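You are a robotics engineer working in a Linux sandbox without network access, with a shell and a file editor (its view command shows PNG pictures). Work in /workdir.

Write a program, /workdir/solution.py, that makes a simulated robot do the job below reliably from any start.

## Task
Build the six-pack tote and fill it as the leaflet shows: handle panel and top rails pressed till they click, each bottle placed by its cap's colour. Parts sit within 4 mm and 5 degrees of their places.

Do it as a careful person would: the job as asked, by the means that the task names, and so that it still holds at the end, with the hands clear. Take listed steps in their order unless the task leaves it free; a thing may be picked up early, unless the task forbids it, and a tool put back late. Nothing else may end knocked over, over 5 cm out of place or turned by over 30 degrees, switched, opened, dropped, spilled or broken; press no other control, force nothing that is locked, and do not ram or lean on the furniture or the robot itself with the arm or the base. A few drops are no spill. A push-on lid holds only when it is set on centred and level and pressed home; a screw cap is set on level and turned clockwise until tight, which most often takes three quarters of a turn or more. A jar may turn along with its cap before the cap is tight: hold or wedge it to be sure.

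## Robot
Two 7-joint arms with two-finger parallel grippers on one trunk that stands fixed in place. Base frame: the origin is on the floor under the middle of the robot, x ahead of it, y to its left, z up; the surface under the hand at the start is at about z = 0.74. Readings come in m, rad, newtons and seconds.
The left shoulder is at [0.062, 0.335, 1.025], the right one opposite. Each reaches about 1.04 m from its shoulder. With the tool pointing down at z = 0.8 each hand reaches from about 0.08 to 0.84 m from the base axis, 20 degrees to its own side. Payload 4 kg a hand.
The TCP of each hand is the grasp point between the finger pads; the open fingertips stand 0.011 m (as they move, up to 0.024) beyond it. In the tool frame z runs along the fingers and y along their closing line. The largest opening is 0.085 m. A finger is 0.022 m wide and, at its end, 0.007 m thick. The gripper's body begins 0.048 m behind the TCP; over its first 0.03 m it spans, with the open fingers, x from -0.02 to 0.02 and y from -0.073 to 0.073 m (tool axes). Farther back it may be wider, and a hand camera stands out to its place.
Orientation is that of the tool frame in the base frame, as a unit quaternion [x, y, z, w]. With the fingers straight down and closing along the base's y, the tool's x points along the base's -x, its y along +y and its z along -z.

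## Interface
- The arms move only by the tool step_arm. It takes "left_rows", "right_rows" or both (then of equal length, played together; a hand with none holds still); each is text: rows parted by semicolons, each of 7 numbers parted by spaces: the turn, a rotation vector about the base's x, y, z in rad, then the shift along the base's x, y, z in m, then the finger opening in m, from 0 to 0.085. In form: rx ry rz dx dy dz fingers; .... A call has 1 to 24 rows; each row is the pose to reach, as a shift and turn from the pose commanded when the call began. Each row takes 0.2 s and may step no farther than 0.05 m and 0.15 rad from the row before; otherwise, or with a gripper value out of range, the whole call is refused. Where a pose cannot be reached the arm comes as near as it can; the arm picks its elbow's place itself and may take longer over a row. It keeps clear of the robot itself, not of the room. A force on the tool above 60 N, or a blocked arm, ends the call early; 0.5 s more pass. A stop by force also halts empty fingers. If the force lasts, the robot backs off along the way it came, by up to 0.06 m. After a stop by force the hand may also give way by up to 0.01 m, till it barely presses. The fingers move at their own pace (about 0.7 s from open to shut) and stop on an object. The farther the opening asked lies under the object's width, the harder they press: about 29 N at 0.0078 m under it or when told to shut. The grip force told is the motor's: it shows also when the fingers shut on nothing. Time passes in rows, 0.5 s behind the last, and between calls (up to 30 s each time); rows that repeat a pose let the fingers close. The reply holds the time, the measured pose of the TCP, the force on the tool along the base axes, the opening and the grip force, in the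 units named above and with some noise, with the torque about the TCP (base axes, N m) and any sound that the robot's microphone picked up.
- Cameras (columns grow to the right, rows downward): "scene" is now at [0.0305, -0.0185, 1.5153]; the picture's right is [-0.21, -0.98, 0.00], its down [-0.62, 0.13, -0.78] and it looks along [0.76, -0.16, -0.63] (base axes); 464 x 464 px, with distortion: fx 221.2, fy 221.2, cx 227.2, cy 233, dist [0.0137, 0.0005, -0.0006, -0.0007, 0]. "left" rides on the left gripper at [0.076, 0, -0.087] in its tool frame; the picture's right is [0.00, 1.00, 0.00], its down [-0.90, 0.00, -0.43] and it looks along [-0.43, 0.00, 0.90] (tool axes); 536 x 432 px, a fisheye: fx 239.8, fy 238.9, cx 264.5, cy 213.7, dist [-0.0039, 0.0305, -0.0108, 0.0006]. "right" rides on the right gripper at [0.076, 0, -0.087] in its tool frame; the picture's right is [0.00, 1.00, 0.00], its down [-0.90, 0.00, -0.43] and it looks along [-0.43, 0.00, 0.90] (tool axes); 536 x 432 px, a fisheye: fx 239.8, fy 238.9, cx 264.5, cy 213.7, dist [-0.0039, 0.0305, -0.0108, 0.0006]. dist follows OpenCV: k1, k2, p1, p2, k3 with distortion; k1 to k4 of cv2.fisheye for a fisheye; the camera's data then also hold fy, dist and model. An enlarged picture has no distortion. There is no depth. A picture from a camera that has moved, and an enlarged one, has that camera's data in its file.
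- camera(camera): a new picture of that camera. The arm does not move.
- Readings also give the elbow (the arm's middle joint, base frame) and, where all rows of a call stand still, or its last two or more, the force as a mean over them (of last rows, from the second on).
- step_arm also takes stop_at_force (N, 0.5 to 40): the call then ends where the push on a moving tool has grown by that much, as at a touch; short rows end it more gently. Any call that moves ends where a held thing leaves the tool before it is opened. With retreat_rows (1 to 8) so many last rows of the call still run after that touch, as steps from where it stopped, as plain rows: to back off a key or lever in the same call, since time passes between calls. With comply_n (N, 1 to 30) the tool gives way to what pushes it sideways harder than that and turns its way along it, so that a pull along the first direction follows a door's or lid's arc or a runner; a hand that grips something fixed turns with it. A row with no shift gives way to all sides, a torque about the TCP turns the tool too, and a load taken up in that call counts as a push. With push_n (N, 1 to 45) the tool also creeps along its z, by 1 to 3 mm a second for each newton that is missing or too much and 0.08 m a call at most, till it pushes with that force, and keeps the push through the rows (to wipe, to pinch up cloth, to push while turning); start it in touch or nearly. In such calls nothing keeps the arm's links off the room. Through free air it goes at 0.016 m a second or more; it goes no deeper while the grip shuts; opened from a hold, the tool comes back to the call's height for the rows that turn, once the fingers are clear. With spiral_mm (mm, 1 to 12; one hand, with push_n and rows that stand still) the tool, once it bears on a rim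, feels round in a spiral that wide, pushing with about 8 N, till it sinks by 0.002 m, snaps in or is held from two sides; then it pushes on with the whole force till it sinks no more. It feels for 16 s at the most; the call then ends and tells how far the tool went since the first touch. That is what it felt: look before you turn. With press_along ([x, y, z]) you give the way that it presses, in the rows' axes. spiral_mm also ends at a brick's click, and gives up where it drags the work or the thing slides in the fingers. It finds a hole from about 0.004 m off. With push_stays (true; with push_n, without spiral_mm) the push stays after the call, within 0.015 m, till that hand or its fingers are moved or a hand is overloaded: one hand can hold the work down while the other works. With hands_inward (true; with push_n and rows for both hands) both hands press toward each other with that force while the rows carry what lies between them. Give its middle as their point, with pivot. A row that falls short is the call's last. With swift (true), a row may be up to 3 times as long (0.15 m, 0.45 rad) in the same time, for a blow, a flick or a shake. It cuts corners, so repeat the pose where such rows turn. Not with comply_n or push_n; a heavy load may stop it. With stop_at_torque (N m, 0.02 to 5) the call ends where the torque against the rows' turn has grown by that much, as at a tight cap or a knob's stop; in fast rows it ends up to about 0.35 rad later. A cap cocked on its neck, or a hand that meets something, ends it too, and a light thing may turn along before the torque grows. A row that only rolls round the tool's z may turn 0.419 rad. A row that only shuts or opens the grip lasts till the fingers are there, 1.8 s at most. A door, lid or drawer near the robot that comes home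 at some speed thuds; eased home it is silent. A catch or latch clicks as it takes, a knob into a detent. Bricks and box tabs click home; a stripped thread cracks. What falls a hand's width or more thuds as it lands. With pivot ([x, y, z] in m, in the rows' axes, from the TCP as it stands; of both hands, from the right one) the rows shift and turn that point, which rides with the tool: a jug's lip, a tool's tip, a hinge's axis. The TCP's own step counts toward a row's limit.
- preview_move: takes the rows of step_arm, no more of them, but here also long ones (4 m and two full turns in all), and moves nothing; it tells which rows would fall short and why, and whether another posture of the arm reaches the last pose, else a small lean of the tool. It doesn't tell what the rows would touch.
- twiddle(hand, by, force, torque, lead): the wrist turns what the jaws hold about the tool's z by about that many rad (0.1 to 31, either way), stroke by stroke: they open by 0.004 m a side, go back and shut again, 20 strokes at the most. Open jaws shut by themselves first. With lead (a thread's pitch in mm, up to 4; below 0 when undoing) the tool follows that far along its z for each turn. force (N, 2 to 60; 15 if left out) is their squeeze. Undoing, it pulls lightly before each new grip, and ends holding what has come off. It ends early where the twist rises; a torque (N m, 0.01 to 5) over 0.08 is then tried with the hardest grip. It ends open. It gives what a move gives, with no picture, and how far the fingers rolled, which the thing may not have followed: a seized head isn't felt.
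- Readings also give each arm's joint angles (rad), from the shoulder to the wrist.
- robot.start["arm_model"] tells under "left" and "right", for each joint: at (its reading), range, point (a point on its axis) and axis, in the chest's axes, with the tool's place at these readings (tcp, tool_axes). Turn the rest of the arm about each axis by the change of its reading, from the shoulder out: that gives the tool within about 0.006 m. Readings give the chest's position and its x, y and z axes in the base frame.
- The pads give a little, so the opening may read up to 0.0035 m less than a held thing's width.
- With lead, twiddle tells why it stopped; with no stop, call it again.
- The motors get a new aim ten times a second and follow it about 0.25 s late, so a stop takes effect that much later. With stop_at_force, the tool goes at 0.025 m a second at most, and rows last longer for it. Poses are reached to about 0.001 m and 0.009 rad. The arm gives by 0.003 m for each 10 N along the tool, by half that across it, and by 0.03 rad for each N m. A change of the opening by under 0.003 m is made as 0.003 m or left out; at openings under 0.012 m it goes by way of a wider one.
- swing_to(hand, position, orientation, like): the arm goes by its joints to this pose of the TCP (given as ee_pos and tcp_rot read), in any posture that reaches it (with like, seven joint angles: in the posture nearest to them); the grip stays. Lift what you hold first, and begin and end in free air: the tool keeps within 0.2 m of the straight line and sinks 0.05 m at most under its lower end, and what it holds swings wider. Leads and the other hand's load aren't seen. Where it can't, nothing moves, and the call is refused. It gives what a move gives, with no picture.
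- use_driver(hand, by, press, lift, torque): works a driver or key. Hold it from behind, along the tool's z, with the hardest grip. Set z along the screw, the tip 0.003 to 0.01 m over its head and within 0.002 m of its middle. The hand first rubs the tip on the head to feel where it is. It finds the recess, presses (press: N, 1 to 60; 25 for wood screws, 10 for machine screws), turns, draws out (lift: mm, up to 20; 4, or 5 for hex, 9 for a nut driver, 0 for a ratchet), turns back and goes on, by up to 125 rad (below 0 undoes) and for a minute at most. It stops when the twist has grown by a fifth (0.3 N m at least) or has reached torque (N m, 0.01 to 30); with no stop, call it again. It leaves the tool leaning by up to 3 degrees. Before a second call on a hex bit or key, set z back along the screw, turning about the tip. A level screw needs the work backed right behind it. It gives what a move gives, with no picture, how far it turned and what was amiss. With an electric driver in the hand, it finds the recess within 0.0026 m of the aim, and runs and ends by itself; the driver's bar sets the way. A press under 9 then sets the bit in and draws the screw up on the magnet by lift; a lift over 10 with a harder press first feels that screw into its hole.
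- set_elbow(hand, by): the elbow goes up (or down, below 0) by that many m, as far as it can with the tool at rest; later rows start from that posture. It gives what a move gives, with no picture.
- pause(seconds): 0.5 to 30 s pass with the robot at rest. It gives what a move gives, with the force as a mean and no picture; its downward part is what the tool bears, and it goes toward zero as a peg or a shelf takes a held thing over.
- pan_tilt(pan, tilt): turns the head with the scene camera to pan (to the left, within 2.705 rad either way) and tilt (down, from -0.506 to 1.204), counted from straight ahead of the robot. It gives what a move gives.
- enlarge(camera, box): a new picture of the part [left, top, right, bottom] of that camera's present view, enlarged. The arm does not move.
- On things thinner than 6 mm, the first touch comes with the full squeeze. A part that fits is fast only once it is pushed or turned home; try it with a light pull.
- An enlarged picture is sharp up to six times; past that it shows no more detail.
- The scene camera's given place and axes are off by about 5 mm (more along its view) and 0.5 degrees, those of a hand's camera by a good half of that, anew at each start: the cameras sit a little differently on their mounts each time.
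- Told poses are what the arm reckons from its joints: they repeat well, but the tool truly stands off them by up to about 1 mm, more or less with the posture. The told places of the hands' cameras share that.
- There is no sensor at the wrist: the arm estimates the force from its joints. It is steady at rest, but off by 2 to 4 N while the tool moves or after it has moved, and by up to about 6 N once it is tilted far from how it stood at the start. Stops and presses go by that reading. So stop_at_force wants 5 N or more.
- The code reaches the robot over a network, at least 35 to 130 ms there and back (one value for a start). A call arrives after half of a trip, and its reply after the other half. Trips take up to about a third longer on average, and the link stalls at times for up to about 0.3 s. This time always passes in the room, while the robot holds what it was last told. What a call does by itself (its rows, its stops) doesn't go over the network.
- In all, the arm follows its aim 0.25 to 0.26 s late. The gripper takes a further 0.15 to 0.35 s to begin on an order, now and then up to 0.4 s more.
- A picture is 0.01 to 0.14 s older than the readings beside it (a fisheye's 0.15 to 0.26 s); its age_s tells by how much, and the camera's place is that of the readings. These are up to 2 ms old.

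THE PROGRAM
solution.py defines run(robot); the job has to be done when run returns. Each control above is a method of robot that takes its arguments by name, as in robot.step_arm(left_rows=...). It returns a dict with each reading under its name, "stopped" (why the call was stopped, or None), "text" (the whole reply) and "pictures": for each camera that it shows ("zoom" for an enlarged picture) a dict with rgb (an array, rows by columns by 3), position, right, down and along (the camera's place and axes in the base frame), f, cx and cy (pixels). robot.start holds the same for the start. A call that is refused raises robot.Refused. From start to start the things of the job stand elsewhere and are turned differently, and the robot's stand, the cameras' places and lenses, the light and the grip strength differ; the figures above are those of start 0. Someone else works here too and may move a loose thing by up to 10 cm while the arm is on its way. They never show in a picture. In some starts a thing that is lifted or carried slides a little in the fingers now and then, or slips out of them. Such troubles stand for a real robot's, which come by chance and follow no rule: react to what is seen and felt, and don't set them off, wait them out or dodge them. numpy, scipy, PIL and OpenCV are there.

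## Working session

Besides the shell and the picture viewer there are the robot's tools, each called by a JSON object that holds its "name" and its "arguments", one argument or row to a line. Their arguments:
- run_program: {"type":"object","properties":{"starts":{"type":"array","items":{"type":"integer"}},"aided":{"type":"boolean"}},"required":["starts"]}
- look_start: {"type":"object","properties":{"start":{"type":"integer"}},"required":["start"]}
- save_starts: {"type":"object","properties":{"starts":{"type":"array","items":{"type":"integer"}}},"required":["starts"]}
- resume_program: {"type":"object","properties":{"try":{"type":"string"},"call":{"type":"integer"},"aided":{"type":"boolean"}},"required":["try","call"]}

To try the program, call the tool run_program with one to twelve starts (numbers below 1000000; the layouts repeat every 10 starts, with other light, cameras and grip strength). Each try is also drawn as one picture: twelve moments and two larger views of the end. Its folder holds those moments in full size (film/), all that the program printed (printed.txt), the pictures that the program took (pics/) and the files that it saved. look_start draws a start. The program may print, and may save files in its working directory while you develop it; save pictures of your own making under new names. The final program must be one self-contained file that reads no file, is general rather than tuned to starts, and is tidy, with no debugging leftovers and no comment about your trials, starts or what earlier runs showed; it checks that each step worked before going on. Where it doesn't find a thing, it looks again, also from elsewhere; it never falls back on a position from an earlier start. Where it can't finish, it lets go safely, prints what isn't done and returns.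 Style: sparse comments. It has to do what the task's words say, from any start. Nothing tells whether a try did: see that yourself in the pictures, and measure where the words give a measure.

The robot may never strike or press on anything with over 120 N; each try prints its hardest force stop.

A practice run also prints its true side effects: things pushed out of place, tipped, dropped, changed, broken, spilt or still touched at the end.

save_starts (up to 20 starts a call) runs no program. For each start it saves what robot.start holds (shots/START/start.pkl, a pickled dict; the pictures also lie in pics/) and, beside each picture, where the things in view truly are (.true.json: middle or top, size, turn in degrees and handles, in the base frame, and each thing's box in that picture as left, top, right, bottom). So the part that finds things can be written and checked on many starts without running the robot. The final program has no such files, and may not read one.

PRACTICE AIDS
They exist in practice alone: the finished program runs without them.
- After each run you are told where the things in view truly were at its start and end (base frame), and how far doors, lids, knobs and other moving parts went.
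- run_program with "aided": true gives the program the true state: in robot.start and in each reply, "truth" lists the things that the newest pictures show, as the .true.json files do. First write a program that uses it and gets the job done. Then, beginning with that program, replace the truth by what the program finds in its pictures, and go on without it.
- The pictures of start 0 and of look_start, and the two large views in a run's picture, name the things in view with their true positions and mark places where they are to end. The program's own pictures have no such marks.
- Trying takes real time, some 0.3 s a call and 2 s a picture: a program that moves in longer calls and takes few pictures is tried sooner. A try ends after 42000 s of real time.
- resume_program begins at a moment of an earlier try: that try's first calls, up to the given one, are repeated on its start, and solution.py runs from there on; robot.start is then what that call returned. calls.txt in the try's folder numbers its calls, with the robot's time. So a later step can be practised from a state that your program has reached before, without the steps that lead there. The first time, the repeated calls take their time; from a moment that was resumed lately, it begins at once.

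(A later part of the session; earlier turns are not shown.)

```bash
cd /workdir; sed -n 441,880p src/h_job.py; cat dev/m1.py dev/head.py
```

```text
        relief, hinge = Relief(known, self.height), unit(np.cross(axis, UP))

        def way(step):
            for share in np.linspace(0, 1, 10)[1:]:
                turned = Rotation.from_rotvec(share * math.acos(axis[2]) * hinge).as_matrix()
                T = pose(bottle.T[:3, 3] + share * step, turned @ bottle.T[:3, :3])
                yield raised(T, relief.rise(apply(T, bottle.shape.wires)[None])[0] + 2 * MM)

        clear, steps = self.clearance(known[:-1]), np.c_[grid(np.zeros(2), 0.18, 0.03), np.zeros(169)]
        steps = [step for step in steps if clear(bottle.T[:3, 3] + step) > 0.045 and step @ axis >= 2 * abs(step @ hinge)]
        for step in sorted(steps, key=lambda step: np.linalg.norm(step) + 3 * max(bottle.T[0, 3] + step[0] - 0.75, 0))[:12]:
            poses = list(way(step))
            upright = Stage([(poses[-1], 0)], known, [bottle.kind.wide], 0.03)
            for plan in islice(self.plans(grasps(bottle.kind), self.standing(bottle), upright), 12):
                if all(plan.arm.slack(T @ plan.grasp) > 0 and gap(hand_at(T @ plan.grasp, 0.03), known) > 2 * MM for T in poses):
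                    note("STAND", plan.arm.name, plan.cost, step / MM, bottle.T @ plan.grasp)
                    self.approach(bottle, plan)
                    self.close_on(bottle, plan)
                    plan.arm.carry(*[between(bottle.T @ inv(plan.start), np.eye(4), s) @ T for s, T in zip(np.linspace(0, 1, 9), poses)], speed=0.012)
                    plan.arm.carry(raised(poses[-1], -3 * MM), speed=0.003, stop_at_force=6)
                    self.release(plan.arm)
                    bottle.origin = bottle.T
                    return self.lose(bottle)
        raise Trouble(f"the {bottle.name} lies where no hand gets at it")

    def retrieve(self, thing, last):
        """Gets a fallen part back into a hand, held by its top edge, fit for the last stage."""
        for _ in range(4):
            self.review()
            if thing.round and thing.T[2, 2] < 0.9:
                self.stand_up(thing)
                continue
            plan = self.choose(grasps(thing.kind), self.standing(thing), last)
            if plan:
                note("DIRECT", plan.arm.name, plan.cost)
                bound = inv(self.floor.T) @ plan.goal
                self.take(thing, plan)
                if max(apart(inv(plan.arm.hold), plan.grasp)) < 8:
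                    thing.bound, thing.fallen = bound, False
                    return
                return self.hand_over(plan.arm, last)
            if thing.round:
                plan = self.choose(grasps(thing.kind), self.standing(thing), anywhere())
                if not plan:
                    break
                self.take(thing, plan)
                self.set_aside(plan.arm)
                continue
            options = []
            for plan in islice(self.pickings(thing, [(thing.T, 0)]), 80):
                if len(options) < 6 and all(plan.arm is not other.arm or apart(plan.grasp, other.grasp)[1] > 25
                                            or apart(plan.grasp, other.grasp)[0] > 40 for _, other in options):
                    then = self.meeting(thing, plan.arm, plan.grasp, plan.widths[1], last)
                    options.append((plan.cost + (then.cost if then else 99), plan))
            note("options", np.array([cost for cost, _ in options]))
            cost, plan = min(options, key=lambda option: option[0], default=(99, None))
            if cost < 90:
                note("PICK", plan.arm.name, plan.cost, plan.widths[1] / MM, thing.T @ plan.grasp)
                self.take(thing, plan)
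                return self.hand_over(plan.arm, last)
            self.drag(thing)
        raise Trouble(f"the {thing.name} cannot be taken up again")

    def lay_rails(self):
        """Sees that the hands are empty and that the loose rails lie flat on the table."""
        if self.holder:
            self.set_aside(self.holder)
        if self.lost:
            self.review()
        for rail in self.loose(TOP_RAIL):
            if rail.fallen:
                self.retrieve(rail, self.free_spots(rail, [turn("z", yaw) for yaw in range(0, 360, 30)], TOP_RAIL.thickness))
                self.put_down(self.holder, self.floor.T @ rail.bound)

    # ------------------------------------------------------------ fitting parts

    def place_of(self, kind, seat):
        """The pose of a seat, going by the end panels where they hold the part."""
        T = self.floor.T @ seat
        ends = {t.seat[1, 3] > 0: t.T @ inv(t.seat) for t in self.things if t.kind is END_PANEL and t.seat is not None}
        if kind is TOP_RAIL:
            return ends[seat[1, 3] > 0] @ seat
        if kind in GROOVED:
            a, b = (apply(ends[side > 0], (seat[0, 3], side * END_AT * MM, WALL * MM)) for side in (-1, 1))
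            along = (b - a) * np.sign(seat[1, 0])
            return flat(*(a + b)[:2] / 2, T[2, 3], np.arctan2(along[1], along[0]) / DEG)
        return T

    def watch(self, holder, goal):
        """Brings the other hand's camera to where it best sees the held part meet the tote."""
        arm, held = self.other(holder), holder.load
        marks = self.marks(held, goal)
        holder_eye = self.eyes.place(holder.name)[:3, 3]
        things = pieces_of(self.things) + holder.pieces()
        seen = [~hidden(holder_eye, points, things, -0.7 * MM) for points in marks]
        standing = self.around() + holder.pieces() + holder.pieces(goal @ inv(holder.hold))
        options = []
        for target, heading, lean, distance in product([p.mean(0) for p in marks[::2]], range(0, 360, 20), (20, 35, 50, 65, 78), (0.1, 0.16)):
            T = pose(target, pointing(heading, lean)) @ pose((-0.03, 0, -distance))
            if arm.slack(T) > 0.02 and not arm.swivel(T):
                camera = T @ self.eyes.riding[arm.name]
                mark = 0
                for points, known in zip(marks, seen):
                    sight = unit(points - camera[:3, 3])
                    fresh = np.linalg.norm(np.cross(sight, unit(points - holder_eye)), axis=1)
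                    shown = ~hidden(camera[:3, 3], points, things + hand_at(T, arm.width)[:1], -0.7 * MM) & (sight @ camera[:3, 2] > 0.7)
                    mark += np.sqrt(np.sum(shown * np.where(known, fresh, 1.3) / np.linalg.norm(points - camera[:3, 3], axis=1)))
                options.append((mark - abs(arm.twist(T)) / 40, T))
        tries = 0
        for mark, T in sorted(options, key=lambda option: -option[0]):
            if gap(arm.pieces(T), standing, 0.035) > 0.03 and tries < 3:
                tries += 1
                if route(arm, T, self.around() + holder.pieces()):
                    note("watch", mark, T)
                    try:
                        return self.travel(arm, T)
                    except Trouble:
                        self.park(arm)

    def marks(self, held, goal):
        """Points of the held part, and of the tote, round each end of the edge that goes in first."""
        own, tote = (np.vstack([apply(T, shape.wires) for shape, T in pieces])
                     for pieces in (held.placed(), pieces_of(self.family(self.floor))))
        half, marks = held.shape.hull[:, 0].max(), []
        for side in (-1, 1):
            spot = apply(goal, (side * half, 0, held.kind.entry))
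            for points in (own, tote):
                marks.append(points[np.argsort(np.linalg.norm(points - spot, axis=1))[:40:2]])
        return marks

    def sight(self, thing, goal, reach, holder=None):
        """Measures the tote and a part over or in it, in the same pictures."""
        tote = [t for t in self.family(self.floor) if t is not thing]
        marks = np.vstack(self.marks(thing, goal))
        views = [self.eyes.look("scene", np.vstack([thing.corners(), together(tote).corners()]))]
        for name, arm in self.arms.items():
            if not arm.resting:
                eye = self.eyes.place(name)[:3, 3]
                shown = marks[~hidden(eye, marks, pieces_of(self.things) + hand_at(arm.T, arm.width)[:1], -0.7 * MM)]
                views.append(self.eyes.look(name, shown if reach < 5 and len(shown) > 8 else None, 0.02))
        doubt = spread(3, 3, 3, 2, 2, 0.001) if thing.round else IN_HAND if holder else spread(1.5, 1.5, 2, 1, 1, 1)
        for again in (False, True):
            grip = pose(inv(thing.T)[:3] @ holder.T[:, 3]) if holder else np.eye(4)
            body = Body([(shape, inv(grip) @ T) for shape, T in thing.pieces], thing.T @ grip, doubt)
            whole = together(tote, ON_TABLE * 0.5)
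            fit(views, [whole, body], self.around(thing, *tote), (reach, 2, 1.2), CAMERA_DOUBT)
            note("sight", whole.support, whole.seen, body.support, body.seen, offset(self.floor.T, whole.T) / spread(1, 1, 1, 1, 1, 1),
                 offset(thing.T @ grip, body.T) / spread(1, 1, 1, 1, 1, 1))
            if body.support > 0.68 or whole.support < 0.55 or thing.round or again:
                break
            self.match(thing, views, [thing.T] + (self.swung(holder, range(-33, 34, 6)) if holder else [
                raised(tilted(thing.T, (0, 0, 0), pitch), height) for pitch, height in product((-9, -4, 0, 4, 9), (0.012, 0.03))]))
        if min(whole.support, body.support) < 0.5:
            return False
        put(tote, whole.T)
        ends = [t for t in tote if t.kind is END_PANEL]
        if holder and thing.kind in GROOVED + (TOP_RAIL,):
            bodies = [Body(END, self.floor.T @ t.seat, IN_TOTE) for t in ends]
            fit(views, bodies + [body], self.around(thing, *ends), (2, 1.2))
            for end, fitted in zip(ends, bodies):
                end.T = fitted.T
        thing.T = body.T @ inv(grip)
        if holder:
            holder.hold = inv(holder.T) @ thing.T
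        return True

    def arrive(self, arm, T):
        """Brings the load down to a pose, again and again till it is there exactly."""
        foot = arm.load.shape.hull
        foot = foot[foot[:, 2] < foot[:, 2].min() + MM]
        for _ in range(4):
            arm.carry(shifted(T, 7 * MM * UP), T, T, speed=0.004)
            miss = np.abs(apply(T, foot) - apply(arm.load.T, foot))[:, :2].max()
            if miss < 0.35 * MM:
                break

    def off_seat(self, thing, T):
        """How far the corners of a part are off their places: sideways, and the highest."""
        corners = thing.pieces[0][0].hull
        misses = apply(thing.T, corners) - apply(T, corners)
        return np.linalg.norm(misses[:, :2], axis=1).max(), misses[:, 2].max()

    def thread(self, arm, seat, shake):
        """Sets a slat or the handle panel into the grooves, one end after the other; tells whether both are in."""
        thing = arm.load
        side = np.sign(apply(inv(thing.T), self.eyes.place(arm.name)[:3, 3])[0] - inv(arm.hold)[0, 3])
        corner = np.array([side * 107.5 * MM, 0, 0])

        def at(height, inward, tilt):
            return tilted(self.place_of(thing.kind, seat) @ pose((-side * inward * MM, 0, (WALL + height) * MM)), corner, side * tilt)

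        self.arrive(arm, at(3, 1.5, 2.6))
        if not self.sight(thing, self.place_of(thing.kind, seat), 2, arm):
            return False
        self.arrive(arm, at(2, 1.5, 2.6))
        sway = np.array([0, 1, 0, -1] * 3) * shake
        stopped = arm.carry(*[at(0.5 - 0.4 * i, 1.5, 2.6) @ pose((0, s, 0)) for i, s in enumerate(sway)], at(-4.5, 1.5, 2.6),
                            stop_at_force=8)
        stopped = stopped or arm.carry(at(-4.5, -1.3, 2.6), at(-4.5, -1.3, 1.5), *[
            tilted(at(-4.5, -1.3, 1.3 - 0.11 * i), corner, s / 0.215 / DEG, "z") for i, s in enumerate(sway)], at(-5, -1, 0),
            speed=0.003, stop_at_force=10)
        note("thread", stopped, offset(at(0, 0, 0), thing.T) / spread(1, 1, 1, 1, 1, 1))
        return (self.sight(thing, self.place_of(thing.kind, seat), 8, arm)
                and self.off_seat(thing, self.place_of(thing.kind, seat))[1] < (WALL - 2) * MM)

    def insert(self, arm, seat):
        thing, kind = arm.load, arm.load.kind
        for attempt in range(5):
            goal = self.place_of(kind, seat)
            if attempt:
                arm.move(shifted(arm.aim, (goal[2, 3] + kind.entry + 0.012 - thing.T[2, 3]) * UP), speed=0.008)
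            else:
                aside = 0.012 * thing.round * np.sign(seat[0, 3]) * self.floor.T[:3, 0]
                self.travel(arm, shifted(goal, aside + (kind.entry + 0.02) * UP) @ inv(arm.hold), 0.03)
                self.watch(arm, goal)
            if not self.sight(thing, goal, 12, arm):
                self.find(self.floor)
                if not thing.round and not self.gauge(arm):
                    thing.bound = None
                raise Trouble(f"the {kind.name} is not seen over the tote")
            if kind in GROOVED:
                if not self.thread(arm, seat, min(attempt, 2) * 0.7 * MM):
                    continue
            else:
                self.arrive(arm, shifted(self.place_of(kind, seat), (kind.entry + 4 * MM) * UP))
                if not self.sight(thing, goal, 2, arm):
                    continue
                self.arrive(arm, shifted(self.place_of(kind, seat), (kind.entry + 3 * MM) * UP))
            goal = self.place_of(kind, seat)
            force = arm.force
            stopped = arm.carry(shifted(goal, -1 * MM * UP), speed=0.004, stop_at_force=10)
            note("down", stopped, offset(goal, thing.T) / spread(1, 1, 1, 1, 1, 1), arm.force - force)
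            if self.sight(thing, goal, 8, arm):
                sideways, high = self.off_seat(thing, self.place_of(kind, seat))
                note("seat", sideways / MM, high / MM)
                if sideways < 3 * MM and high < (7 if kind in CLICKING else 3.2) * MM or self.hangs(thing, goal):
                    return
        arm.move(shifted(arm.aim, (goal[2, 3] + kind.entry + 0.02 - thing.T[2, 3]) * UP), speed=0.008)
        raise Trouble(f"the {kind.name} does not go in")

    def hangs(self, thing, T):
        """Whether a slat is well inside both grooves, and only has to go farther down."""
        corners = apply(inv(T) @ thing.T, thing.shape.hull) - thing.shape.hull
        return (thing.kind in (PLAIN, NAMED) and np.abs(corners[:, 1]).max() < 2.5 * MM and np.abs(corners[:, 0]).max() < 8 * MM
                and (T[2, 3] - self.floor.T[2, 3]) + corners[:, 2].max() < (WALL - 8) * MM)

    def touch(self, thing, along):
        """Brings the closed fingertips just over a place on a part's top edge; tells the arm and the pose at which they touch."""
        holds = [(fingertips_at((along + aside, 0, thing.kind.top), heading, lean), lean / 20 + 20 * abs(aside))
                 for heading, lean, aside in product(range(0, 360, 90), (0, 8, 16, 24), (0, -0.012, 0.012))]
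        plan = self.choose(holds, Stage([(thing.T, 0)], self.around(thing), [0], 0.03), anywhere())
        if not plan:
            raise Trouble(f"no hand gets at the {thing.name}")
        arm = plan.arm
        self.park(self.other(arm))
        arm.grip(0)
        self.travel(arm, raised(thing.T @ plan.grasp, 0.03))
        self.check(thing)
        arm.move(raised(thing.T @ plan.grasp, 0.012), speed=0.005)
        return arm, thing.T @ plan.grasp

    def tamp(self, thing):
        """Pushes down the higher end of a part that has stuck short of its seat."""
        seat, half = self.floor.T @ thing.seat, thing.shape.hull[:, 0].max()
        along = 0.65 * half * np.sign(thing.T[2, 0]) * (abs(thing.T[2, 0]) > 0.01)
        arm, touch = self.touch(thing, along)
        high = (apply(thing.T, (along, 0, 0)) - seat[:3, 3])[2]
        stopped = arm.move(raised(touch, -high - 4 * MM), speed=0.003, stop_at_force=14 + 4 * min(self.setbacks, 4))
        note("tamped", along, high / MM, stopped, (arm.T - touch)[:3, 3] / MM)
        thing.T = between(thing.T, seat, np.clip((touch - arm.T)[2, 3] / max(high, MM), 0, 1))
        arm.move(raised(touch, 0.03), speed=0.01)

    def press(self, thing):
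        """Presses a part home till it clicks."""
        self.review()
        arm, touch = self.touch(thing, (0, 0.03, -0.03)[self.setbacks % 3])
        force = arm.force
        arm.move(raised(touch, -0.008), speed=0.002, stop_at_force=6)
        for _ in range(14):
            stopped = arm.move(raised(arm.aim, -4 * MM), speed=0.002)
            if self.clicks() or stopped or (arm.force - force)[2] > 50 or (touch - arm.T)[2, 3] > 0.014:
                break
        note("pressed", (arm.T - touch)[:3, 3] / MM, arm.force - force, self.clicks())
        arm.move(raised(touch, 0.04), speed=0.01)
        if not self.clicks():
            raise Trouble(f"the {thing.name} does not click")

    def clicks(self):
        return sum("snap" in sound or "click" in sound for arm in self.arms.values() for sound in arm.heard)

    def check(self, thing):
        """Tells whether a part is down in its seat; one that is not even in line with it counts as fallen."""
        if not self.sight(thing, self.floor.T @ thing.seat, 5):
            self.find(self.floor)
            if not self.sight(thing, self.floor.T @ thing.seat, 8):
                self.lose(thing)
                raise Trouble(f"the {thing.name} is not in its place")
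        seat = self.floor.T @ thing.seat
        sideways, high = self.off_seat(thing, seat)
        note("CHECK", thing.name, offset(seat, thing.T) / spread(1, 1, 1, 1, 1, 1))
        if sideways < 4.5 * MM and high < (7 if thing.kind in CLICKING and not self.clicks() else 3.5) * MM:
            thing.T = seat
            return True
        if not self.hangs(thing, seat) and (sideways > 6 * MM or high > 9 * MM):
            thing.base, thing.seat, thing.fallen = None, None, True
            raise Trouble(f"the {thing.name} does not sit in its place")
        return False

    def fetch(self, kind, last):
        """Picks up a part of this kind in a grip that suits its seat."""
        self.review()
        for thing in self.loose(kind):
            if thing.fallen:
                return self.retrieve(thing, last())
        stage = last()
        options = [(self.choose(grasps(kind), self.standing(thing), stage), thing) for thing in self.loose(kind)]
        plan, thing = min((pair for pair in options if pair[0]), key=lambda pair: pair[0].cost, default=(None, None))
        if not plan:
            self.make_room()
            raise Trouble(f"no {kind.name} can be brought to its place")
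        note("PLAN", kind.name, plan.arm.name, plan.cost, plan.start @ plan.grasp, plan.goal @ plan.grasp)
        bound = inv(self.floor.T) @ plan.goal
        self.take(thing, plan)
        thing.bound = bound

    def sitting(self, seat):
        return next((t for t in self.things if t.seat is not None and apart(t.seat, seat)[0] < 1), None)

    def missing(self):
        return [(kind, seat) for kind, seat in self.steps if not (self.sitting(seat) and self.sitting(seat).fitted)]

    def fit_next(self):
        """Takes the next part to its seat, going on from wherever an earlier attempt ended."""
        def last():
            return self.seated(kind, self.floor.T @ seat, self.around(*(t for t in self.loose(kind) if t.fallen), self.holder and self.holder.load))

        kind, seat = self.missing()[0]
        if not self.sitting(seat):
            if self.holder and self.holder.load.kind is not kind:
                self.set_aside(self.holder)
            if not self.holder:
                self.fetch(kind, last)
            if self.holder.load.bound is None:
                self.hand_over(self.holder, last())
            arm, thing = self.holder, self.holder.load
            for each in self.arms.values():
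                each.heard = []
            self.insert(arm, thing.bound)
            self.release(arm)
            thing.base, thing.seat = self.floor, thing.bound
        thing = self.sitting(seat)
        if not self.check(thing):
            self.tamp(thing)
        elif kind in CLICKING and not self.clicks():
            self.press(thing)
        else:
            thing.fitted = True
            return
        if not self.check(thing):
            raise Trouble(f"the {thing.name} is not down in its seat")
        thing.fitted = kind not in CLICKING or self.clicks() > 0

    def inspect(self):
        """With the hands clear, looks the tote over from all sides for anything that is out of its place."""
        self.park_free()
        self.find(self.floor)
        tote = self.family(self.floor)
        views = [self.eyes.look("scene", together(tote).corners())]
        for arm in self.arms.values():
            with suppress(Trouble):
                self.peer(arm, raised(self.floor.T, 0.1)[:3, 3], -70 * arm.side, 40, 0.26)
                views.append(self.eyes.look(arm.name))
            self.park(arm)
        self.measure(tote, views)
        for thing in tote[1:]:
            body = Body(thing.pieces, thing.T, spread(2, 2, 2, 1, 1, 0.001 if thing.round else 1))
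            fit(views, [body], self.around(thing), (6, 2, 1.2), spacing=4)
            note("final", thing.name, body.support, body.seen, offset(thing.T, body.T) / spread(1, 1, 1, 1, 1, 1))
            if body.seen > 60 and (body.support < 0.35 or body.support > 0.7 and apart(body.T, thing.T)[0] > 4):
                thing.fitted = False

    def persist(self, step):
        """Tries a step again for as long as that makes sense."""
        for self.setbacks in range(16):
            try:
                if isinstance(self.trouble, Dropped):
                    arm, self.trouble = self.trouble.arm, None
                    self.slipped(arm)
                return step()
            except (Trouble, self.robot.Refused) as trouble:
                note("AGAIN", trouble)
                self.trouble = trouble
        raise self.trouble

    def prepare(self):
        self.persist(self.survey)
        colours = self.persist(self.read_leaflet)
        self.steps = WOODWORK + RAILS + [(BOTTLES[colours[i]], CELLS[i]) for i in (1, 0, 2, 4, 3, 5)]
        self.persist(self.make_room)

    def build(self):
        for _ in range(2 * len(self.steps)):
            self.persist(self.fit_next)
            if not self.missing():
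                self.persist(self.inspect)
            if not self.missing():
                return
        raise Trouble("parts keep coming out of their places")

    def let_go(self):
        """Puts down what is still in a hand, and takes the hands away."""
        for arm in self.arms.values():
            with suppress(Trouble, self.robot.Refused):
                if arm.load:
                    self.set_aside(arm)
            with suppress(Trouble, self.robot.Refused):
                if arm.load:
                    arm.move(raised(arm.aim, self.height - arm.load.corners()[:, 2].min()), speed=0.004, stop_at_force=6)
                    self.release(arm)
            arm.load = None
            with suppress(Trouble, self.robot.Refused):
                self.park(arm)


def run(robot):
    job = Job(robot)
    try:
        job.prepare()
        job.build()
        print("The tote is built and filled.")
    except (Trouble, robot.Refused) as trouble:
        print(f"Stopped, as {trouble}. Not in place:", ", ".join(kind.name for kind, _ in job.missing()) or "all parts")
    finally:
        job.let_go()
RESUME, LAST = None, 99
def main(robot):
    if RESUME:
        jobs = [load_state('/workdir/runs/%s.pkl' % r, robot) for r in RESUME]
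        def off(j):
            if 'left_ee_pos' in robot.start: return sum(np.abs(j.arms[h].T[:3, 3] - robot.start[h + '_ee_pos']).sum() for h in HANDS)
            return min(np.linalg.norm(j.eyes.place(h)[:3, 3] - p['position']) for h in j.eyes.lens for p in robot.start['pictures'].values())
        job = min(jobs, key=off); note('resumed', [off(j) for j in jobs]); upgrade(job)
    else:
        job = Job(robot); job.prepare(); job.done = 0; save_state(job, 0)
    while job.missing() and job.done < LAST:
        before_step(job)
        job.persist(job.fit_next); job.done = len(job.steps) - len(job.missing()); save_state(job, job.done)
        if not job.missing(): job.persist(job.inspect)
    job.let_go()
    note('DONE'); job.eyes.look('scene', together(job.family(job.floor)).corners(), 0.03)
def before_step(job): pass
def upgrade(job):
    if not hasattr(job, 'lost'): job.lost, job.rng = [], np.random.default_rng(0)
    for t in job.things:
        for k, v in dict(fallen=False, fitted=t.seat is not None, trace=(), bound=None).items(): t.__dict__.setdefault(k, v)
    for t in job.things + job.lost:
        if t.__dict__.get('origin') is None: t.origin = t.trace[1][0][1] if t.trace else t.T
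    job.table.colour = 'table'; job.trouble = None
    for t in job.things + job.lost: t.__dict__.pop('shape', None)
_persist, _errs = Job.persist, [0]
def persist(self, step):
    seen = []
    def once():
        if len(seen) > 3 and len(set(seen[-4:])) == 1: raise RuntimeError('gave up: ' + seen[-1])
        try: return step()
        except Trouble as e:
            seen.append(str(e)); _errs[0] += 1
            if not isinstance(e, Dropped) and not isinstance(self.robot, Replay): save_state(self, 'e%d' % _errs[0])
            raise
    return _persist(self, once)
Job.persist = persist
Replay = globals().get('Replay', type(None))
_review = Job.review
def review(self):
    if not self.lost or isinstance(self.robot, Replay): return _review(self)
    self.park_free(); _errs[0] += 1; save_state(self, 'l%d' % _errs[0]); _review(self); save_state(self, 't%d' % _errs[0])
Job.review = review
# ---- dev only
import pickle as _pk, time as _time, traceback as _tb
np.set_printoptions(precision=2, suppress=True, linewidth=220)
class Recorder:
    def __init__(self, robot):
        self._r, self.start, self.Refused, self.log, self.t = robot, robot.start, robot.Refused, [], 0
    def __getattr__(self, name):
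        def call(**kw):
            r = getattr(self._r, name)(**kw)
            self.t = r.get('t', self.t)
            slim = dict(r); slim['pictures'] = {k: {a: b for a, b in p.items() if a != 'rgb'} for k, p in (r.get('pictures') or {}).items()}
            self.log.append((name, kw, slim))
            if r.get('stopped'): note('STOP', r['stopped'][8:75])
            extra = [l for l in r['text'].splitlines() if name not in ('camera', 'enlarge') and not l.startswith(('t:', 'left_', 'right_', 'chest', 'head pan', 'stopped', 'left joints allow', 'right joints allow'))]
            extra = [l for l in extra if name != 'set_elbow']
            if extra: note('TEXT', ' / '.join(extra)[:300])
            return r
        return call
    def save(self):
        _pk.dump(dict(start=self.start, log=self.log), open('log.pkl', 'wb'))
_rec, _out = [None], [None]
def _fmt(x):
    if isinstance(x, np.ndarray) and x.shape == (4, 4):
        return '[%.1f %.1f %.1f|%.2f %.2f %.2f]' % (*(x[:3, 3] / MM), *Rotation.from_matrix(x[:3, :3]).as_euler('xyz', degrees=True))
    if isinstance(x, str) and x.startswith('stopped in'): return 'stopped'
    if isinstance(x, (float, np.floating)): return '%.2f' % x
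    return str(x)
def note(*a):
    r = _rec[0]
    print('%4d %4.0f' % ((len(r.log), r.t) if r else (0, 0)), *map(_fmt, a), file=_out[0], flush=True)
def run(robot):
    rec = _rec[0] = Recorder(robot); _out[0] = open('notes.txt', 'w')
    try: main(rec)
    except Exception as e:
        note(_tb.format_exc() if not isinstance(e, Trouble) else 'TROUBLE ' + str(e)); print(repr(e)[:100])
    finally: rec.save(); _out[0].close()
def _named():
    out = {}
    for k, v in globals().items():
        if isinstance(v, (Shape, Kind, type)) or k in ('LEAFLET', 'LEAFLET_FOOT'): out[k] = v
    for c in CAPS:
        out['B' + c] = BOTTLES[c]; out['P' + c] = bottle_pieces(c)
    return out
def save_state(job, tag):
    ids = {id(v): k for k, v in _named().items() if not isinstance(v, type) or v.__module__ == Job.__module__}; ids[id(job.robot)] = 'robot'
    class P(_pk.Pickler):
        def persistent_id(self, o): return ids.get(id(o))
    for v in job.eyes.lens.values(): v.image = None; v.picture = {k: x for k, x in v.picture.items() if k != 'rgb'}
    P(open('state_%s.pkl' % tag, 'wb')).dump(job); note('STATE', tag)
def load_state(path, robot):
    names = dict(_named(), robot=robot)
    class U(_pk.Unpickler):
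        def persistent_load(self, k): return names[k]
    return U(open(path, 'rb')).load()
```

```bash
cd /workdir; cat src/c_vision.py src/c_x_fallen.py
```

```text
# ---------------------------------------------------------------- pictures and edge fitting

# Each material's span of red over green, green over blue and brightness, as logarithms.
ANY = (-9, -8, 8, 9)
COLOURS = {"wood": ((0.0, 0.08, 0.7, 0.9), (0.1, 0.22, 0.9, 1.2), (2.8, 3.3, 8, 9)),
           "rack": ((0.08, 0.18, 0.7, 0.9), (0.0, 0.08, 0.5, 0.7), (2.0, 2.6, 4.5, 4.9)),
           "green": ((-9, -8, -0.3, -0.15), (0.0, 0.1, 8, 9), (1.8, 2.3, 4.6, 4.9)),
           "yellow": ((-0.1, 0.0, 0.3, 0.45), (0.5, 0.75, 8, 9), (3.0, 3.4, 8, 9)),
           "red": ((0.6, 0.85, 8, 9), (-0.4, -0.2, 0.3, 0.5), (2.6, 3.0, 8, 9)),
           "blue": ((-9, -8, -0.45, -0.3), (-9, -8, -0.28, -0.16), (2.8, 3.2, 8, 9)),
           "glass": ((-0.15, 0.0, 8, 9), ANY, (-9, -8, 3.5, 4.0)),
           "table": ((-0.45, -0.32, -0.1, -0.02), (-0.26, -0.18, 0.04, 0.12), (3.3, 3.8, 8, 9)),
           "paper": ((-0.04, 0.0, 0.16, 0.22), (-0.06, -0.02, 0.16, 0.24), (4.2, 4.5, 8, 9))}
CAPS = ("yellow", "red", "blue")


class View:
    """A picture with the place of its camera."""

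    def __init__(self, picture, camera, mount=np.zeros(6), white=np.ones(3), blockers=()):
        self.picture, self.camera, self.white, self.blockers = picture, camera, white, list(blockers)
        axes = np.array([picture["right"], picture["down"], picture["along"]]).T
        self.told = pose(picture["position"], Rotation.from_matrix(axes).as_matrix())
        self.T = nudged(self.told, mount)
        self.f = np.array([picture["f"], picture.get("fy", picture["f"])])
        self.centre = np.array([picture["cx"], picture["cy"]])
        self.image = cv2.GaussianBlur(picture["rgb"].astype(np.float32), (0, 0), 0.6)
        self.size = np.array(self.image.shape[1::-1])

    def pixels(self, local):
        x, y, z = np.moveaxis(local, -1, 0)
        model, k = self.picture.get("model"), self.picture.get("dist")
        if model == "fisheye":
            r = np.hypot(x, y) + 1e-12
            t = np.arctan2(r, z)
            scale = t * (1 + k[0] * t ** 2 + k[1] * t ** 4 + k[2] * t ** 6 + k[3] * t ** 8) / r
            scale = np.where(t < 1.05, scale, 1e3 / r)
        else:
            scale = 1 / np.maximum(z, 1e-4)
            if model == "radial":
                r2 = np.minimum((x * x + y * y) * scale ** 2, 9)
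                scale = scale * (1 + k[0] * r2 + k[1] * r2 ** 2)
        return np.stack([x * scale, y * scale], -1) * self.f + self.centre

    def project(self, points):
        return self.pixels(apply(inv(self.T), points))

    def rays(self, pixels):
        xy = (np.asarray(pixels, float) - self.centre) / self.f
        if self.picture.get("model") == "fisheye":
            slopes = np.tan(np.linspace(1e-6, 1.04, 100))
            marks = (self.pixels(np.c_[slopes, 0 * slopes, np.ones(100)])[:, 0] - self.centre[0]) / self.f[0]
            xy *= np.interp(np.linalg.norm(xy, axis=-1, keepdims=True), marks, slopes / marks)
        return unit(np.concatenate([xy, np.ones_like(xy[..., :1])], -1) @ self.T[:3, :3].T)

    def inside(self, pixels, margin=3):
        return ((pixels > margin) & (pixels < self.size - 1 - margin)).all(-1)

    def colours(self, pixels, image=None):
        grid = pixels.reshape(len(pixels), -1, 2).astype(np.float32)
        image = self.image if image is None else image
        out = np.concatenate([cv2.remap(image, part, None, cv2.INTER_LINEAR, borderMode=cv2.BORDER_REPLICATE)
                              for part in np.array_split(grid, len(grid) // 30000 + 1)])
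        return out.reshape(pixels.shape[:-1] + image.shape[2:])

    def likeness(self, rgb, colour):
        """From 0 to 1, how much these pixel values look like a material."""
        r, g, b = np.moveaxis(np.log(np.maximum(rgb, 0) / self.white + 4), -1, 0)
        out = np.ones(rgb.shape[:-1], np.float32)
        for value, (rise, top, end, fall) in zip((r - g, g - b, (r + g + b) / 3), COLOURS.get(colour, ())):
            out *= np.clip(np.minimum((value - rise) / (top - rise), (fall - value) / (fall - end)), 0, 1)
        return out

    def cover(self, pieces):
        """The pixels on which these pieces lie."""
        mask = np.zeros(self.image.shape[:2], np.uint8)
        for shape, T in pieces:
            for corners in shape.corners:
                pixels = self.project(apply(T, corners))
                pixels = pixels[(np.abs(pixels) < 5000).all(1)]
                if len(pixels) > 2:
                    cv2.fillConvexPoly(mask, cv2.convexHull(pixels.round().astype(np.int32)), 1)
        return mask > 0


class Body:
    """Shapes that move as one, with a pose and how far that may be off."""

    def __init__(self, pieces, T, doubt=None):
        self.pieces = [(pieces, np.eye(4))] if isinstance(pieces, Shape) else pieces
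        self.T, self.doubt = T.copy(), doubt
        self.support, self.seen, self.error = 0.0, 0, doubt

    def placed(self, T=None):
        return [(shape, (self.T if T is None else T) @ t) for shape, t in self.pieces]

    def corners(self):
        return np.vstack([apply(T, shape.hull) for shape, T in self.placed()])


def round_samples(shape, eye):
    """Points on the outline and the rims of a label or a cap; glass mirrors too much to be of use."""
    rows = []
    if shape.colour not in (None, "glass"):
        (r0, z0), (r1, z1) = shape.profile
        slope = (r1 - r0) / (z1 - z0)
        for z in np.arange(z0 + 4 * MM, z1 - 3 * MM, 4 * MM):
            r = r0 + slope * (z - z0)
            cosine = (r + slope * (eye[2] - z)) / np.hypot(eye[0], eye[1])
            if abs(cosine) < 0.9:
                for a in np.arctan2(eye[1], eye[0]) + np.arccos(cosine) * np.array([-1, 1]):
                    out = about(2, a)[:, 0]
                    rows.append([r * out + z * UP, unit(slope * out + UP), -out])
        for (r, z, way), a in product(((r0, z0, 1), (r1, z1, -1)), np.arange(30) * np.pi / 15):
            out = about(2, a)[:, 0]
            point = r * out + z * UP
            if unit(out - slope * UP) @ unit(eye - point) > 0.15:
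                rows.append([point, np.cross(UP, out), way * unit(slope * out + UP)])
            elif shape.colour == "cap" and way < 0 and unit(eye - point)[2] > 0.15:
                rows.append([point, np.cross(UP, out), -out])
    return np.array(rows).reshape(-1, 3, 3).transpose(1, 0, 2)


def outline_samples(shape, T, view, spacing):
    """Points on the edges of a shape that face the camera: place, direction, and the way into the shape."""
    eye = apply(inv(T), view.T[:3, 3])
    if shape.profile is not None:
        points, along, inward = round_samples(shape, eye)
        return apply(T, points), along @ T[:3, :3].T, inward @ T[:3, :3].T
    a, b, first, second = np.array(shape.edges).transpose(1, 0, 2)
    sight = unit(eye - (a + b) / 2)
    facing = np.maximum((first * sight).sum(1), (second * sight).sum(1)) > 0.02
    a, b, inward = a[facing], b[facing], -unit(first + second)[facing]
    length = np.linalg.norm(view.project(apply(T, a)) - view.project(apply(T, b)), axis=1)
    count = np.minimum(np.minimum(length / spacing, np.linalg.norm(b - a, axis=1) / (2 * MM)) + 0.5, 40).astype(int)
    index = np.repeat(np.arange(len(a)), count)
    share = (np.arange(len(index)) - np.repeat(np.cumsum(count) - count, count) + 0.5) / count[index]
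    points = a[index] + (0.03 + 0.94 * share[:, None]) * (b - a)[index]
    return apply(T, points), unit(b - a)[index] @ T[:3, :3].T, inward[index] @ T[:3, :3].T


class Edges:
    """The visible edge points of a body in a view, and the steps in the picture near each."""
    STEP, PEAKS = 0.5, 6

    def __init__(self, body, view, obstacles, reach, spacing):
        found = [(*outline_samples(shape, T, view, spacing), shape.colour) for shape, T in body.placed()]
        points, along, inward = (np.vstack([f[i] for f in found]) for i in range(3))
        colour = np.concatenate([[str(f[3])] * len(f[0]) for f in found])
        eye = view.T[:3, 3]
        keep = view.inside(view.project(points), 5)
        keep[keep] = ~hidden(eye, points[keep] - 0.5 * MM * inward[keep], obstacles, -0.4 * MM)
        keep[keep] = ~hidden(eye, points[keep], view.blockers, 2.5 * MM)
        self.points, along, inward, colour = points[keep], along[keep], inward[keep], colour[keep]
        self.body, self.view, self.count = body, view, int(keep.sum())
        if not self.count:
            return
        self.pixels = view.project(self.points)
        tangent = unit(view.project(self.points + 1e-4 * along) - self.pixels)
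        self.normal = tangent[:, ::-1] * (1, -1)
        self.normal *= np.where(((view.project(self.points + 1e-4 * inward) - self.pixels) * self.normal).sum(1) > 0,
                                -1, 1)[:, None]
        pull = np.stack([((view.project(self.points + 1e-5 * e) - self.pixels) * self.normal).sum(1) / 1e-5
                         for e in np.eye(3)], 1)
        self.scale = np.linalg.norm(pull, axis=1) * MM
        self.by_body, self.by_view = self.lever(pull, body.T), -self.lever(pull, view.T)
        self.find_steps(tangent, colour, min(reach * np.median(self.scale) + 3, 45))

    def lever(self, pull, T):
        return np.c_[pull @ T[:3, :3], np.cross(self.points - T[:3, 3], pull) @ T[:3, :3]]

    def find_steps(self, tangent, colour, reach):
        marks = np.arange(-int(reach / self.STEP) - 4, int(reach / self.STEP) + 5) * self.STEP
        line = self.pixels[:, None] + marks[:, None] * self.normal[:, None]
        rgb = np.mean([self.view.colours(line + s * tangent[:, None]) for s in (-2, -1, 0, 1, 2)], 0)
        rise = np.linalg.norm(rgb[:, 2:] - rgb[:, :-2], axis=2)
        left, middle, right = rise[:, 2:-4], rise[:, 3:-3], rise[:, 4:-2]
        place = marks[4:-4] + self.STEP * (left - right) / np.minimum(2 * (left + right - 2 * middle), -1e-6)
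        strength = np.maximum(middle / (rgb[:, 4:-4].mean(2) + 40) - 0.015, 0)
        strength = strength / (strength + 0.06) * ((middle > left) & (middle >= right))
        for name in set(colour):
            rows = colour == name
            likeness = np.maximum(self.view.likeness(rgb[rows, :-8], name), self.view.likeness(rgb[rows, 2:-6], name))
            strength[rows] *= np.interp(likeness, (0, 1), (0.4 if name in CAPS else 0.1, 1))
        best = np.argsort(-strength, axis=1)[:, :self.PEAKS]
        self.strength = np.take_along_axis(strength, best, 1)
        self.steps = np.where(self.strength > 0, np.take_along_axis(place, best, 1), 1e3)


def fit(views, bodies, others=(), reach=(4.0, 1.5, 1.0), view_doubt=None, spacing=7.0):
    """Moves the bodies (and, given a doubt, the cameras) till their edges lie on those in the views.

    Each entry of reach is one round and tells how far, in mm, it searches.
    """
    movers = list(bodies) + (list(views) if view_doubt is not None else [])
    doubt = np.concatenate([b.doubt for b in bodies] + [view_doubt] * (len(movers) - len(bodies)))
    first = [m.T.copy() for m in movers]
    rng = np.random.default_rng(0)
    for distance in reach:
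        obstacles = [piece for b in bodies for piece in b.placed()] + list(others)
        sets = [Edges(b, v, obstacles, distance, spacing * (1.5 if distance > 3 else 1)) for v in views for b in bodies]
        sets = [e for e in sets if e.count]
        if not sets:
            break
        J = np.zeros((sum(e.count for e in sets), len(doubt)))
        owner = np.concatenate([[bodies.index(e.body)] * e.count for e in sets])
        row = 0
        for e in sets:
            for mover, block in ((e.body, e.by_body), (e.view, e.by_view)):
                if mover in movers:
                    J[row:row + e.count, 6 * movers.index(mover):][:, :6] = block
            row += e.count
        J *= doubt
        steps, strength, scale = (np.concatenate([getattr(e, key) for e in sets]) for key in ("steps", "strength", "scale"))
        fine = np.hypot(0.6, 0.3 * scale)
        moved = np.concatenate([offset(a, m.T) for a, m in zip(first, movers)]) / doubt

        def score(x, blur):
            near = strength * np.exp(-0.5 * ((steps - (J @ x)[:, None]) / blur[:, None]) ** 2)
            return near.max(1).sum() - 2 * np.sum((x + moved) ** 2)

        def climb(x, blurs):
            for blur in blurs:
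                for _ in range(3):
                    miss = steps - (J @ x)[:, None]
                    near = strength ** 2 * np.exp(-0.5 * (miss / blur[:, None]) ** 2)
                    near /= near.sum(1, keepdims=True) + 0.1
                    weight = 0.25 * near.sum(1) / blur ** 2
                    H = J.T @ (J * weight[:, None]) + np.eye(len(x))
                    x = x + np.linalg.solve(H, J.T @ (0.25 * (near * miss).sum(1) / blur ** 2) - x - moved)
            return x, H

        wide = np.hypot(fine, 0.25 * distance * scale)
        starts = [np.zeros(len(doubt))]
        if distance > 2:
            guesses = rng.normal(size=(600, len(doubt)))
            guesses *= np.minimum(1, distance * rng.uniform(0.3, 1, 600) / np.abs(guesses @ J.T / scale).max(1))[:, None]
            starts += sorted(guesses, key=lambda x: -score(x, wide))[:8]
        results = [climb(x, (wide, (wide + fine) / 2, fine)) for x in starts] + [climb(starts[0], (fine, fine))]
        x, H = max(results, key=lambda r: score(r[0], fine))
        error = np.sqrt(np.diag(np.linalg.inv(H))) * doubt
        hit = (np.minimum(strength / 0.4, 1) * (np.abs(steps - (J @ x)[:, None]) < 1.5 * fine[:, None])).max(1)
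        for i, mover in enumerate(movers):
            mover.T = nudged(mover.T, (x * doubt)[6 * i:6 * i + 6])
            if i < len(bodies):
                mover.seen, mover.error = int((owner == i).sum()), error[6 * i:6 * i + 6]
                mover.support = hit[owner == i].sum() / max(mover.seen, 1)
    return bodies


def stencil(pieces, view, count):
    """Points that a view shows of some pieces, by colour, and a fringe of points beside them."""
    local = apply(inv(view.T), np.vstack([apply(T, shape.hull) for shape, T in pieces]))
    depth = local[:, 2].mean()
    across = local[:, :2] / np.maximum(local[:, 2:], 0.3 * depth) * depth
    low, high = across.min(0) - 0.015, across.max(0) + 0.015
    step = np.sqrt(np.prod(high - low) / 3000)
    u, v = np.meshgrid(np.arange(low[0], high[0], step), np.arange(low[1], high[1], step))
    eye, through = view.T[:3, 3], apply(view.T, np.c_[u.ravel(), v.ravel(), np.full(u.size, depth)])
    share, which = cast(eye, through, pieces)
    on = which >= 0
    distance = cv2.distanceTransform((~on).reshape(u.shape).astype(np.uint8), cv2.DIST_L2, 3).ravel() * step
    rng = np.random.default_rng(0)
    picks, fringe = rng.permutation(np.flatnonzero(on))[:count], (distance > 0.003) & (distance < 0.012)
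    colours = np.array([str(shape.colour) for shape, _ in pieces])[which[picks]]
    points = eye + share[picks, None] * (through[picks] - eye)
    return {c: points[colours == c] for c in sorted(set(colours)) if c in COLOURS}, rng.permutation(through[fringe])[:count // 2]


def search(body, view, places, yaws, others=()):
    """Slides and turns a body to where its colours best match the view; tells how well, from 0 to 1."""
    names = {shape.colour for shape, _ in body.pieces} & set(COLOURS)
    sharp = {c: view.likeness(view.image, c) for c in names}
    sharp["fringe"] = np.max([sharp[c] for c in names - {"table"}], 0)
    unknown = view.cover(list(others) + view.blockers)
    for image in sharp.values():
        image[unknown] = 0.2
    per_metre = view.f[0] / np.linalg.norm(body.T[:3, 3] - view.T[:3, 3])
    lying = flat(0, 0, 0, -yaw_of(body.T)) @ pose(body.T[2, 3] * UP, body.T[:3, :3])

    def best(places, yaws, blur, count, keep):
        maps = {c: np.pad(cv2.GaussianBlur(m, (0, 0), blur * per_metre), 1) for c, m in sharp.items()}
        middle, found = places.mean(0), []
        moves = (np.c_[places - middle, np.zeros(len(places))] @ view.T[:3, :3]).astype(np.float32)

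        def total(points, colour):
            local = apply(inv(view.T), points).astype(np.float32) + moves[:, None]
            return view.colours(view.pixels(local) + 1, maps[colour]).sum(1)

        for yaw in yaws:
            T = flat(*middle, 0, yaw) @ lying
            inner, fringe = stencil([(shape, T @ t) for shape, t in body.pieces], view, count)
            scores = sum(total(p, c) for c, p in inner.items()) / sum(map(len, inner.values()))
            scores = scores - 0.5 * total(fringe, "fringe") / len(fringe)
            found += [(scores[i], places[i], yaw) for i in np.argsort(-scores)[:keep]]
        return sorted(found, key=lambda f: -f[0])

    def distinct(found, count, distance, angle):
        leads = []
        for _, place, yaw in found:
            if all(np.linalg.norm(place - p) > distance or abs(wrap(yaw - a)) > angle for p, a in leads):
                leads.append((place, yaw))
                if len(leads) == count:
                    break
        return leads

    def refine(place, yaw):
        for step in (0.007, 0.005, 0.002):
            turns = np.arange(-2, 3) * step * 450 if len(yaws) > 1 else np.zeros(1)
            score, place, yaw = best(grid(place, 3 * step, step), yaw + turns, step / 2, 400, 1)[0]
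        return score, place, yaw

    spots = distinct(best(places, yaws[::2], 0.009, 120, 60), 3, 0.07, 360)
    leads = sorted((f for place, _ in spots for f in best(grid(place, 0.048, 0.008), yaws, 0.005, 200, 3)), key=lambda f: -f[0])
    score, place, yaw = max((refine(*lead) for lead in distinct(leads, 4, 0.02, 10)), key=lambda f: f[0])
    body.T = flat(*place, 0, yaw) @ lying
    return score


def grid(middle, reach, step):
    marks = np.arange(-round(reach / step), round(reach / step) + 1) * step
    return np.array(list(product(marks, marks))) + middle[:2]


# ---------------------------------------------------------------- finding a part that has fallen

def sample(image, pixels, outside):
    return cv2.remap(image, pixels.astype(np.float32), None, cv2.INTER_NEAREST, borderValue=outside)


class Relief:
    """A map of the height of whatever stands on the table."""
    CORNER, CELL, SIZE = np.array([0.3, -1.0]), 0.003, (340, 600)

    def __init__(self, pieces, level):
        cells = np.dstack(np.meshgrid(*map(np.arange, self.SIZE))).reshape(-1, 2)
        sky = np.array([0.7, 0, 1000])
        share = cast(sky, np.c_[self.CORNER + self.CELL * cells, np.full(len(cells), level)], pieces)[0]
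        self.level = level
        self.heights = (sky[2] + np.minimum(share, 1) * (level - sky[2])).reshape(self.SIZE[::-1]).astype(np.float32)

    def rise(self, points):
        """How far each set of points has to go up to rest on the relief."""
        return (sample(self.heights, (points[..., :2] - self.CORNER) / self.CELL, self.level) - points[..., 2]).max(1)


class Clues:
    """How much each pixel of an enlarged view speaks for or against a part of some colour."""

    def __init__(self, view, colour, known, earlier=None, vacated=()):
        self.view, self.eye = view, view.T[:3, 3]
        rays = view.rays(np.dstack(np.meshgrid(*map(np.arange, view.size)))[::2, ::2])
        pieces = known + view.blockers
        depth, which = (a.reshape(rays.shape[:2]) for a in cast(self.eye, self.eye + rays.reshape(-1, 3), pieces))
        same = np.array([shape.colour not in ("table", "green" if colour == "wood" else "wood") for shape, _ in pieces] + [True])

        def grown(mask, by):
            return cv2.resize(cv2.dilate(mask.astype(np.uint8), np.ones((by, by))), view.size.tolist()) > 0

        like = 2 * view.likeness(view.image, colour) - 1
        self.votes = np.where(grown(same[which], 3), np.minimum(like, 0), like)
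        if earlier:
            low, high = (shrink(earlier.image, np.ones((2, 2))) for shrink in (cv2.erode, cv2.dilate))
            change = np.maximum(low - view.image, view.image - high).max(2) / view.white.mean()
            self.votes = np.where(grown(view.cover(vacated), 11), self.votes, np.minimum(like, np.interp(change, (3, 12), (-0.4, 1))))
        self.votes[view.cover(view.blockers)] = 0
        self.depth = cv2.resize(np.minimum(depth, 9).astype(np.float32), view.size.tolist(), interpolation=cv2.INTER_NEAREST)
        self.range = np.median(depth[depth < 9]) if (depth < 9).any() else 1
        sure = cv2.GaussianBlur(self.votes, (0, 0), 1.5)[::2, ::2] > 0.3
        self.spots = self.eye + rays[sure] * np.minimum(depth, 1.2 * self.range)[sure, None]

    def rate(self, points, normals, blur):
        """The area of clues that each set of surface points covers."""
        votes = cv2.GaussianBlur(self.votes.astype(np.float32), (0, 0), blur * self.view.f[0] / self.range)
        out = points - self.eye.astype(np.float32)
        distance = np.linalg.norm(out, axis=2)
        pixels = self.view.pixels(out @ self.view.T[:3, :3].astype(np.float32))
        facing = np.maximum(-(normals * out).sum(2), 0) * (distance < sample(self.depth, pixels, 0) + 0.008)
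        return (sample(votes, pixels, 0) * facing / distance ** 3).sum(1) * self.range ** 2


def coverage(shape, clues, poses):
    poses = np.array(poses)
    points, normals = (v @ poses[:, :3, :3].transpose(0, 2, 1) for v in shape.skin)
    return sum(c.rate(points + poses[:, None, :3, 3], normals, 2 * MM) for c in clues)


def landings(shape, T, relief):
    """Poses of a part that has dropped straight down from T and leans more or less to one side."""
    poses = [tilted(T, (0, 0, shape.hull[:, 2].min()), lean, "x") for lean in (0, -10, 10, -22, 22, -35, 35)]
    return [shifted(T, relief.rise(apply(T, shape.skin[0] * (0.95, 0, 1))[None])[0] * UP) for T in poses]


def rummage(shape, clues, relief, rng, likely, count=6):
    """Some poses, the best first, in which a part rests on the relief and covers the clues."""
    spots, middle = np.vstack([c.spots for c in clues]), shape.ball[0]
    skin = [v.astype(np.float32) for v in (shape.skin[0] - middle, shape.skin[1])]
    if not len(spots):
        return []

    def rate(R, places, blur):
        points, normals = (v @ R.as_matrix().transpose(0, 2, 1).astype(np.float32) for v in skin)
        places = places * (1, 1, 0)
        places[:, 2] = relief.rise(points * (0.96, 0.96, 1) + places[:, None])
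        return sum(c.rate(points + places[:, None].astype(np.float32), normals, blur) for c in clues), places

    def jolt(n, yaw, tilt):
        tilts = rng.normal(size=(n, 3)) * (1, 1, 0) * tilt * (rng.random((n, 1)) < 0.5)
        return Rotation.from_rotvec(tilts * DEG) * Rotation.from_rotvec(rng.normal(size=(n, 1)) * yaw * DEG * UP)

    n = 6000
    sides = np.array([turn("x", 90), turn("x", -90)] * 4 + [turn(*way) for way in (("x", 0), ("x", 180), ("y", 90), ("y", -90))])
    seeds = np.array(likely)[rng.integers(len(likely), size=n // 2)]
    R = Rotation.concatenate([jolt(3 * n, 360, 25) * Rotation.from_matrix(sides[rng.integers(len(sides), size=3 * n)]),
                              jolt(len(seeds), 12, 8) * Rotation.from_matrix(seeds[:, :3, :3])])
    places = np.vstack([spots[rng.integers(len(spots), size=3 * n)], seeds[:, :3] @ np.r_[middle, 1]])
    places += 0.02 * rng.normal(size=places.shape)
    scores = rate(R, places, 0.01)[0]
    for keep, step in ((600, 14), (400, 10), (200, 8), (200, 6), (120, 4), (80, 3), (60, 2), (60, 1.5), (40, 1)):
        parents, children = np.repeat(np.argsort(-scores)[:keep], n // keep), n // keep
        moves = np.arange(len(parents))[:, None] % children > 0
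        R = jolt(len(parents), step * moves, step * moves) * R[parents]
        scores, places = rate(R, places[parents] + step * MM * moves * rng.normal(size=(len(parents), 3)), (1 + step / 2) * MM)
        best = scores.reshape(keep, -1).argmax(1) + np.arange(keep) * children
        R, places, scores = R[best], places[best], scores[best]
    found = []
    for i in np.argsort(-scores):
        T = pose(places[i], R[i].as_matrix()) @ pose(-middle)
        if all(np.linalg.norm(apply(T @ flip, shape.hull) - apply(other, shape.hull), axis=1).max() > 0.015
               for other in found for flip in sum(shape.flips, [])):
            found.append(T)
    return found[:count]
```

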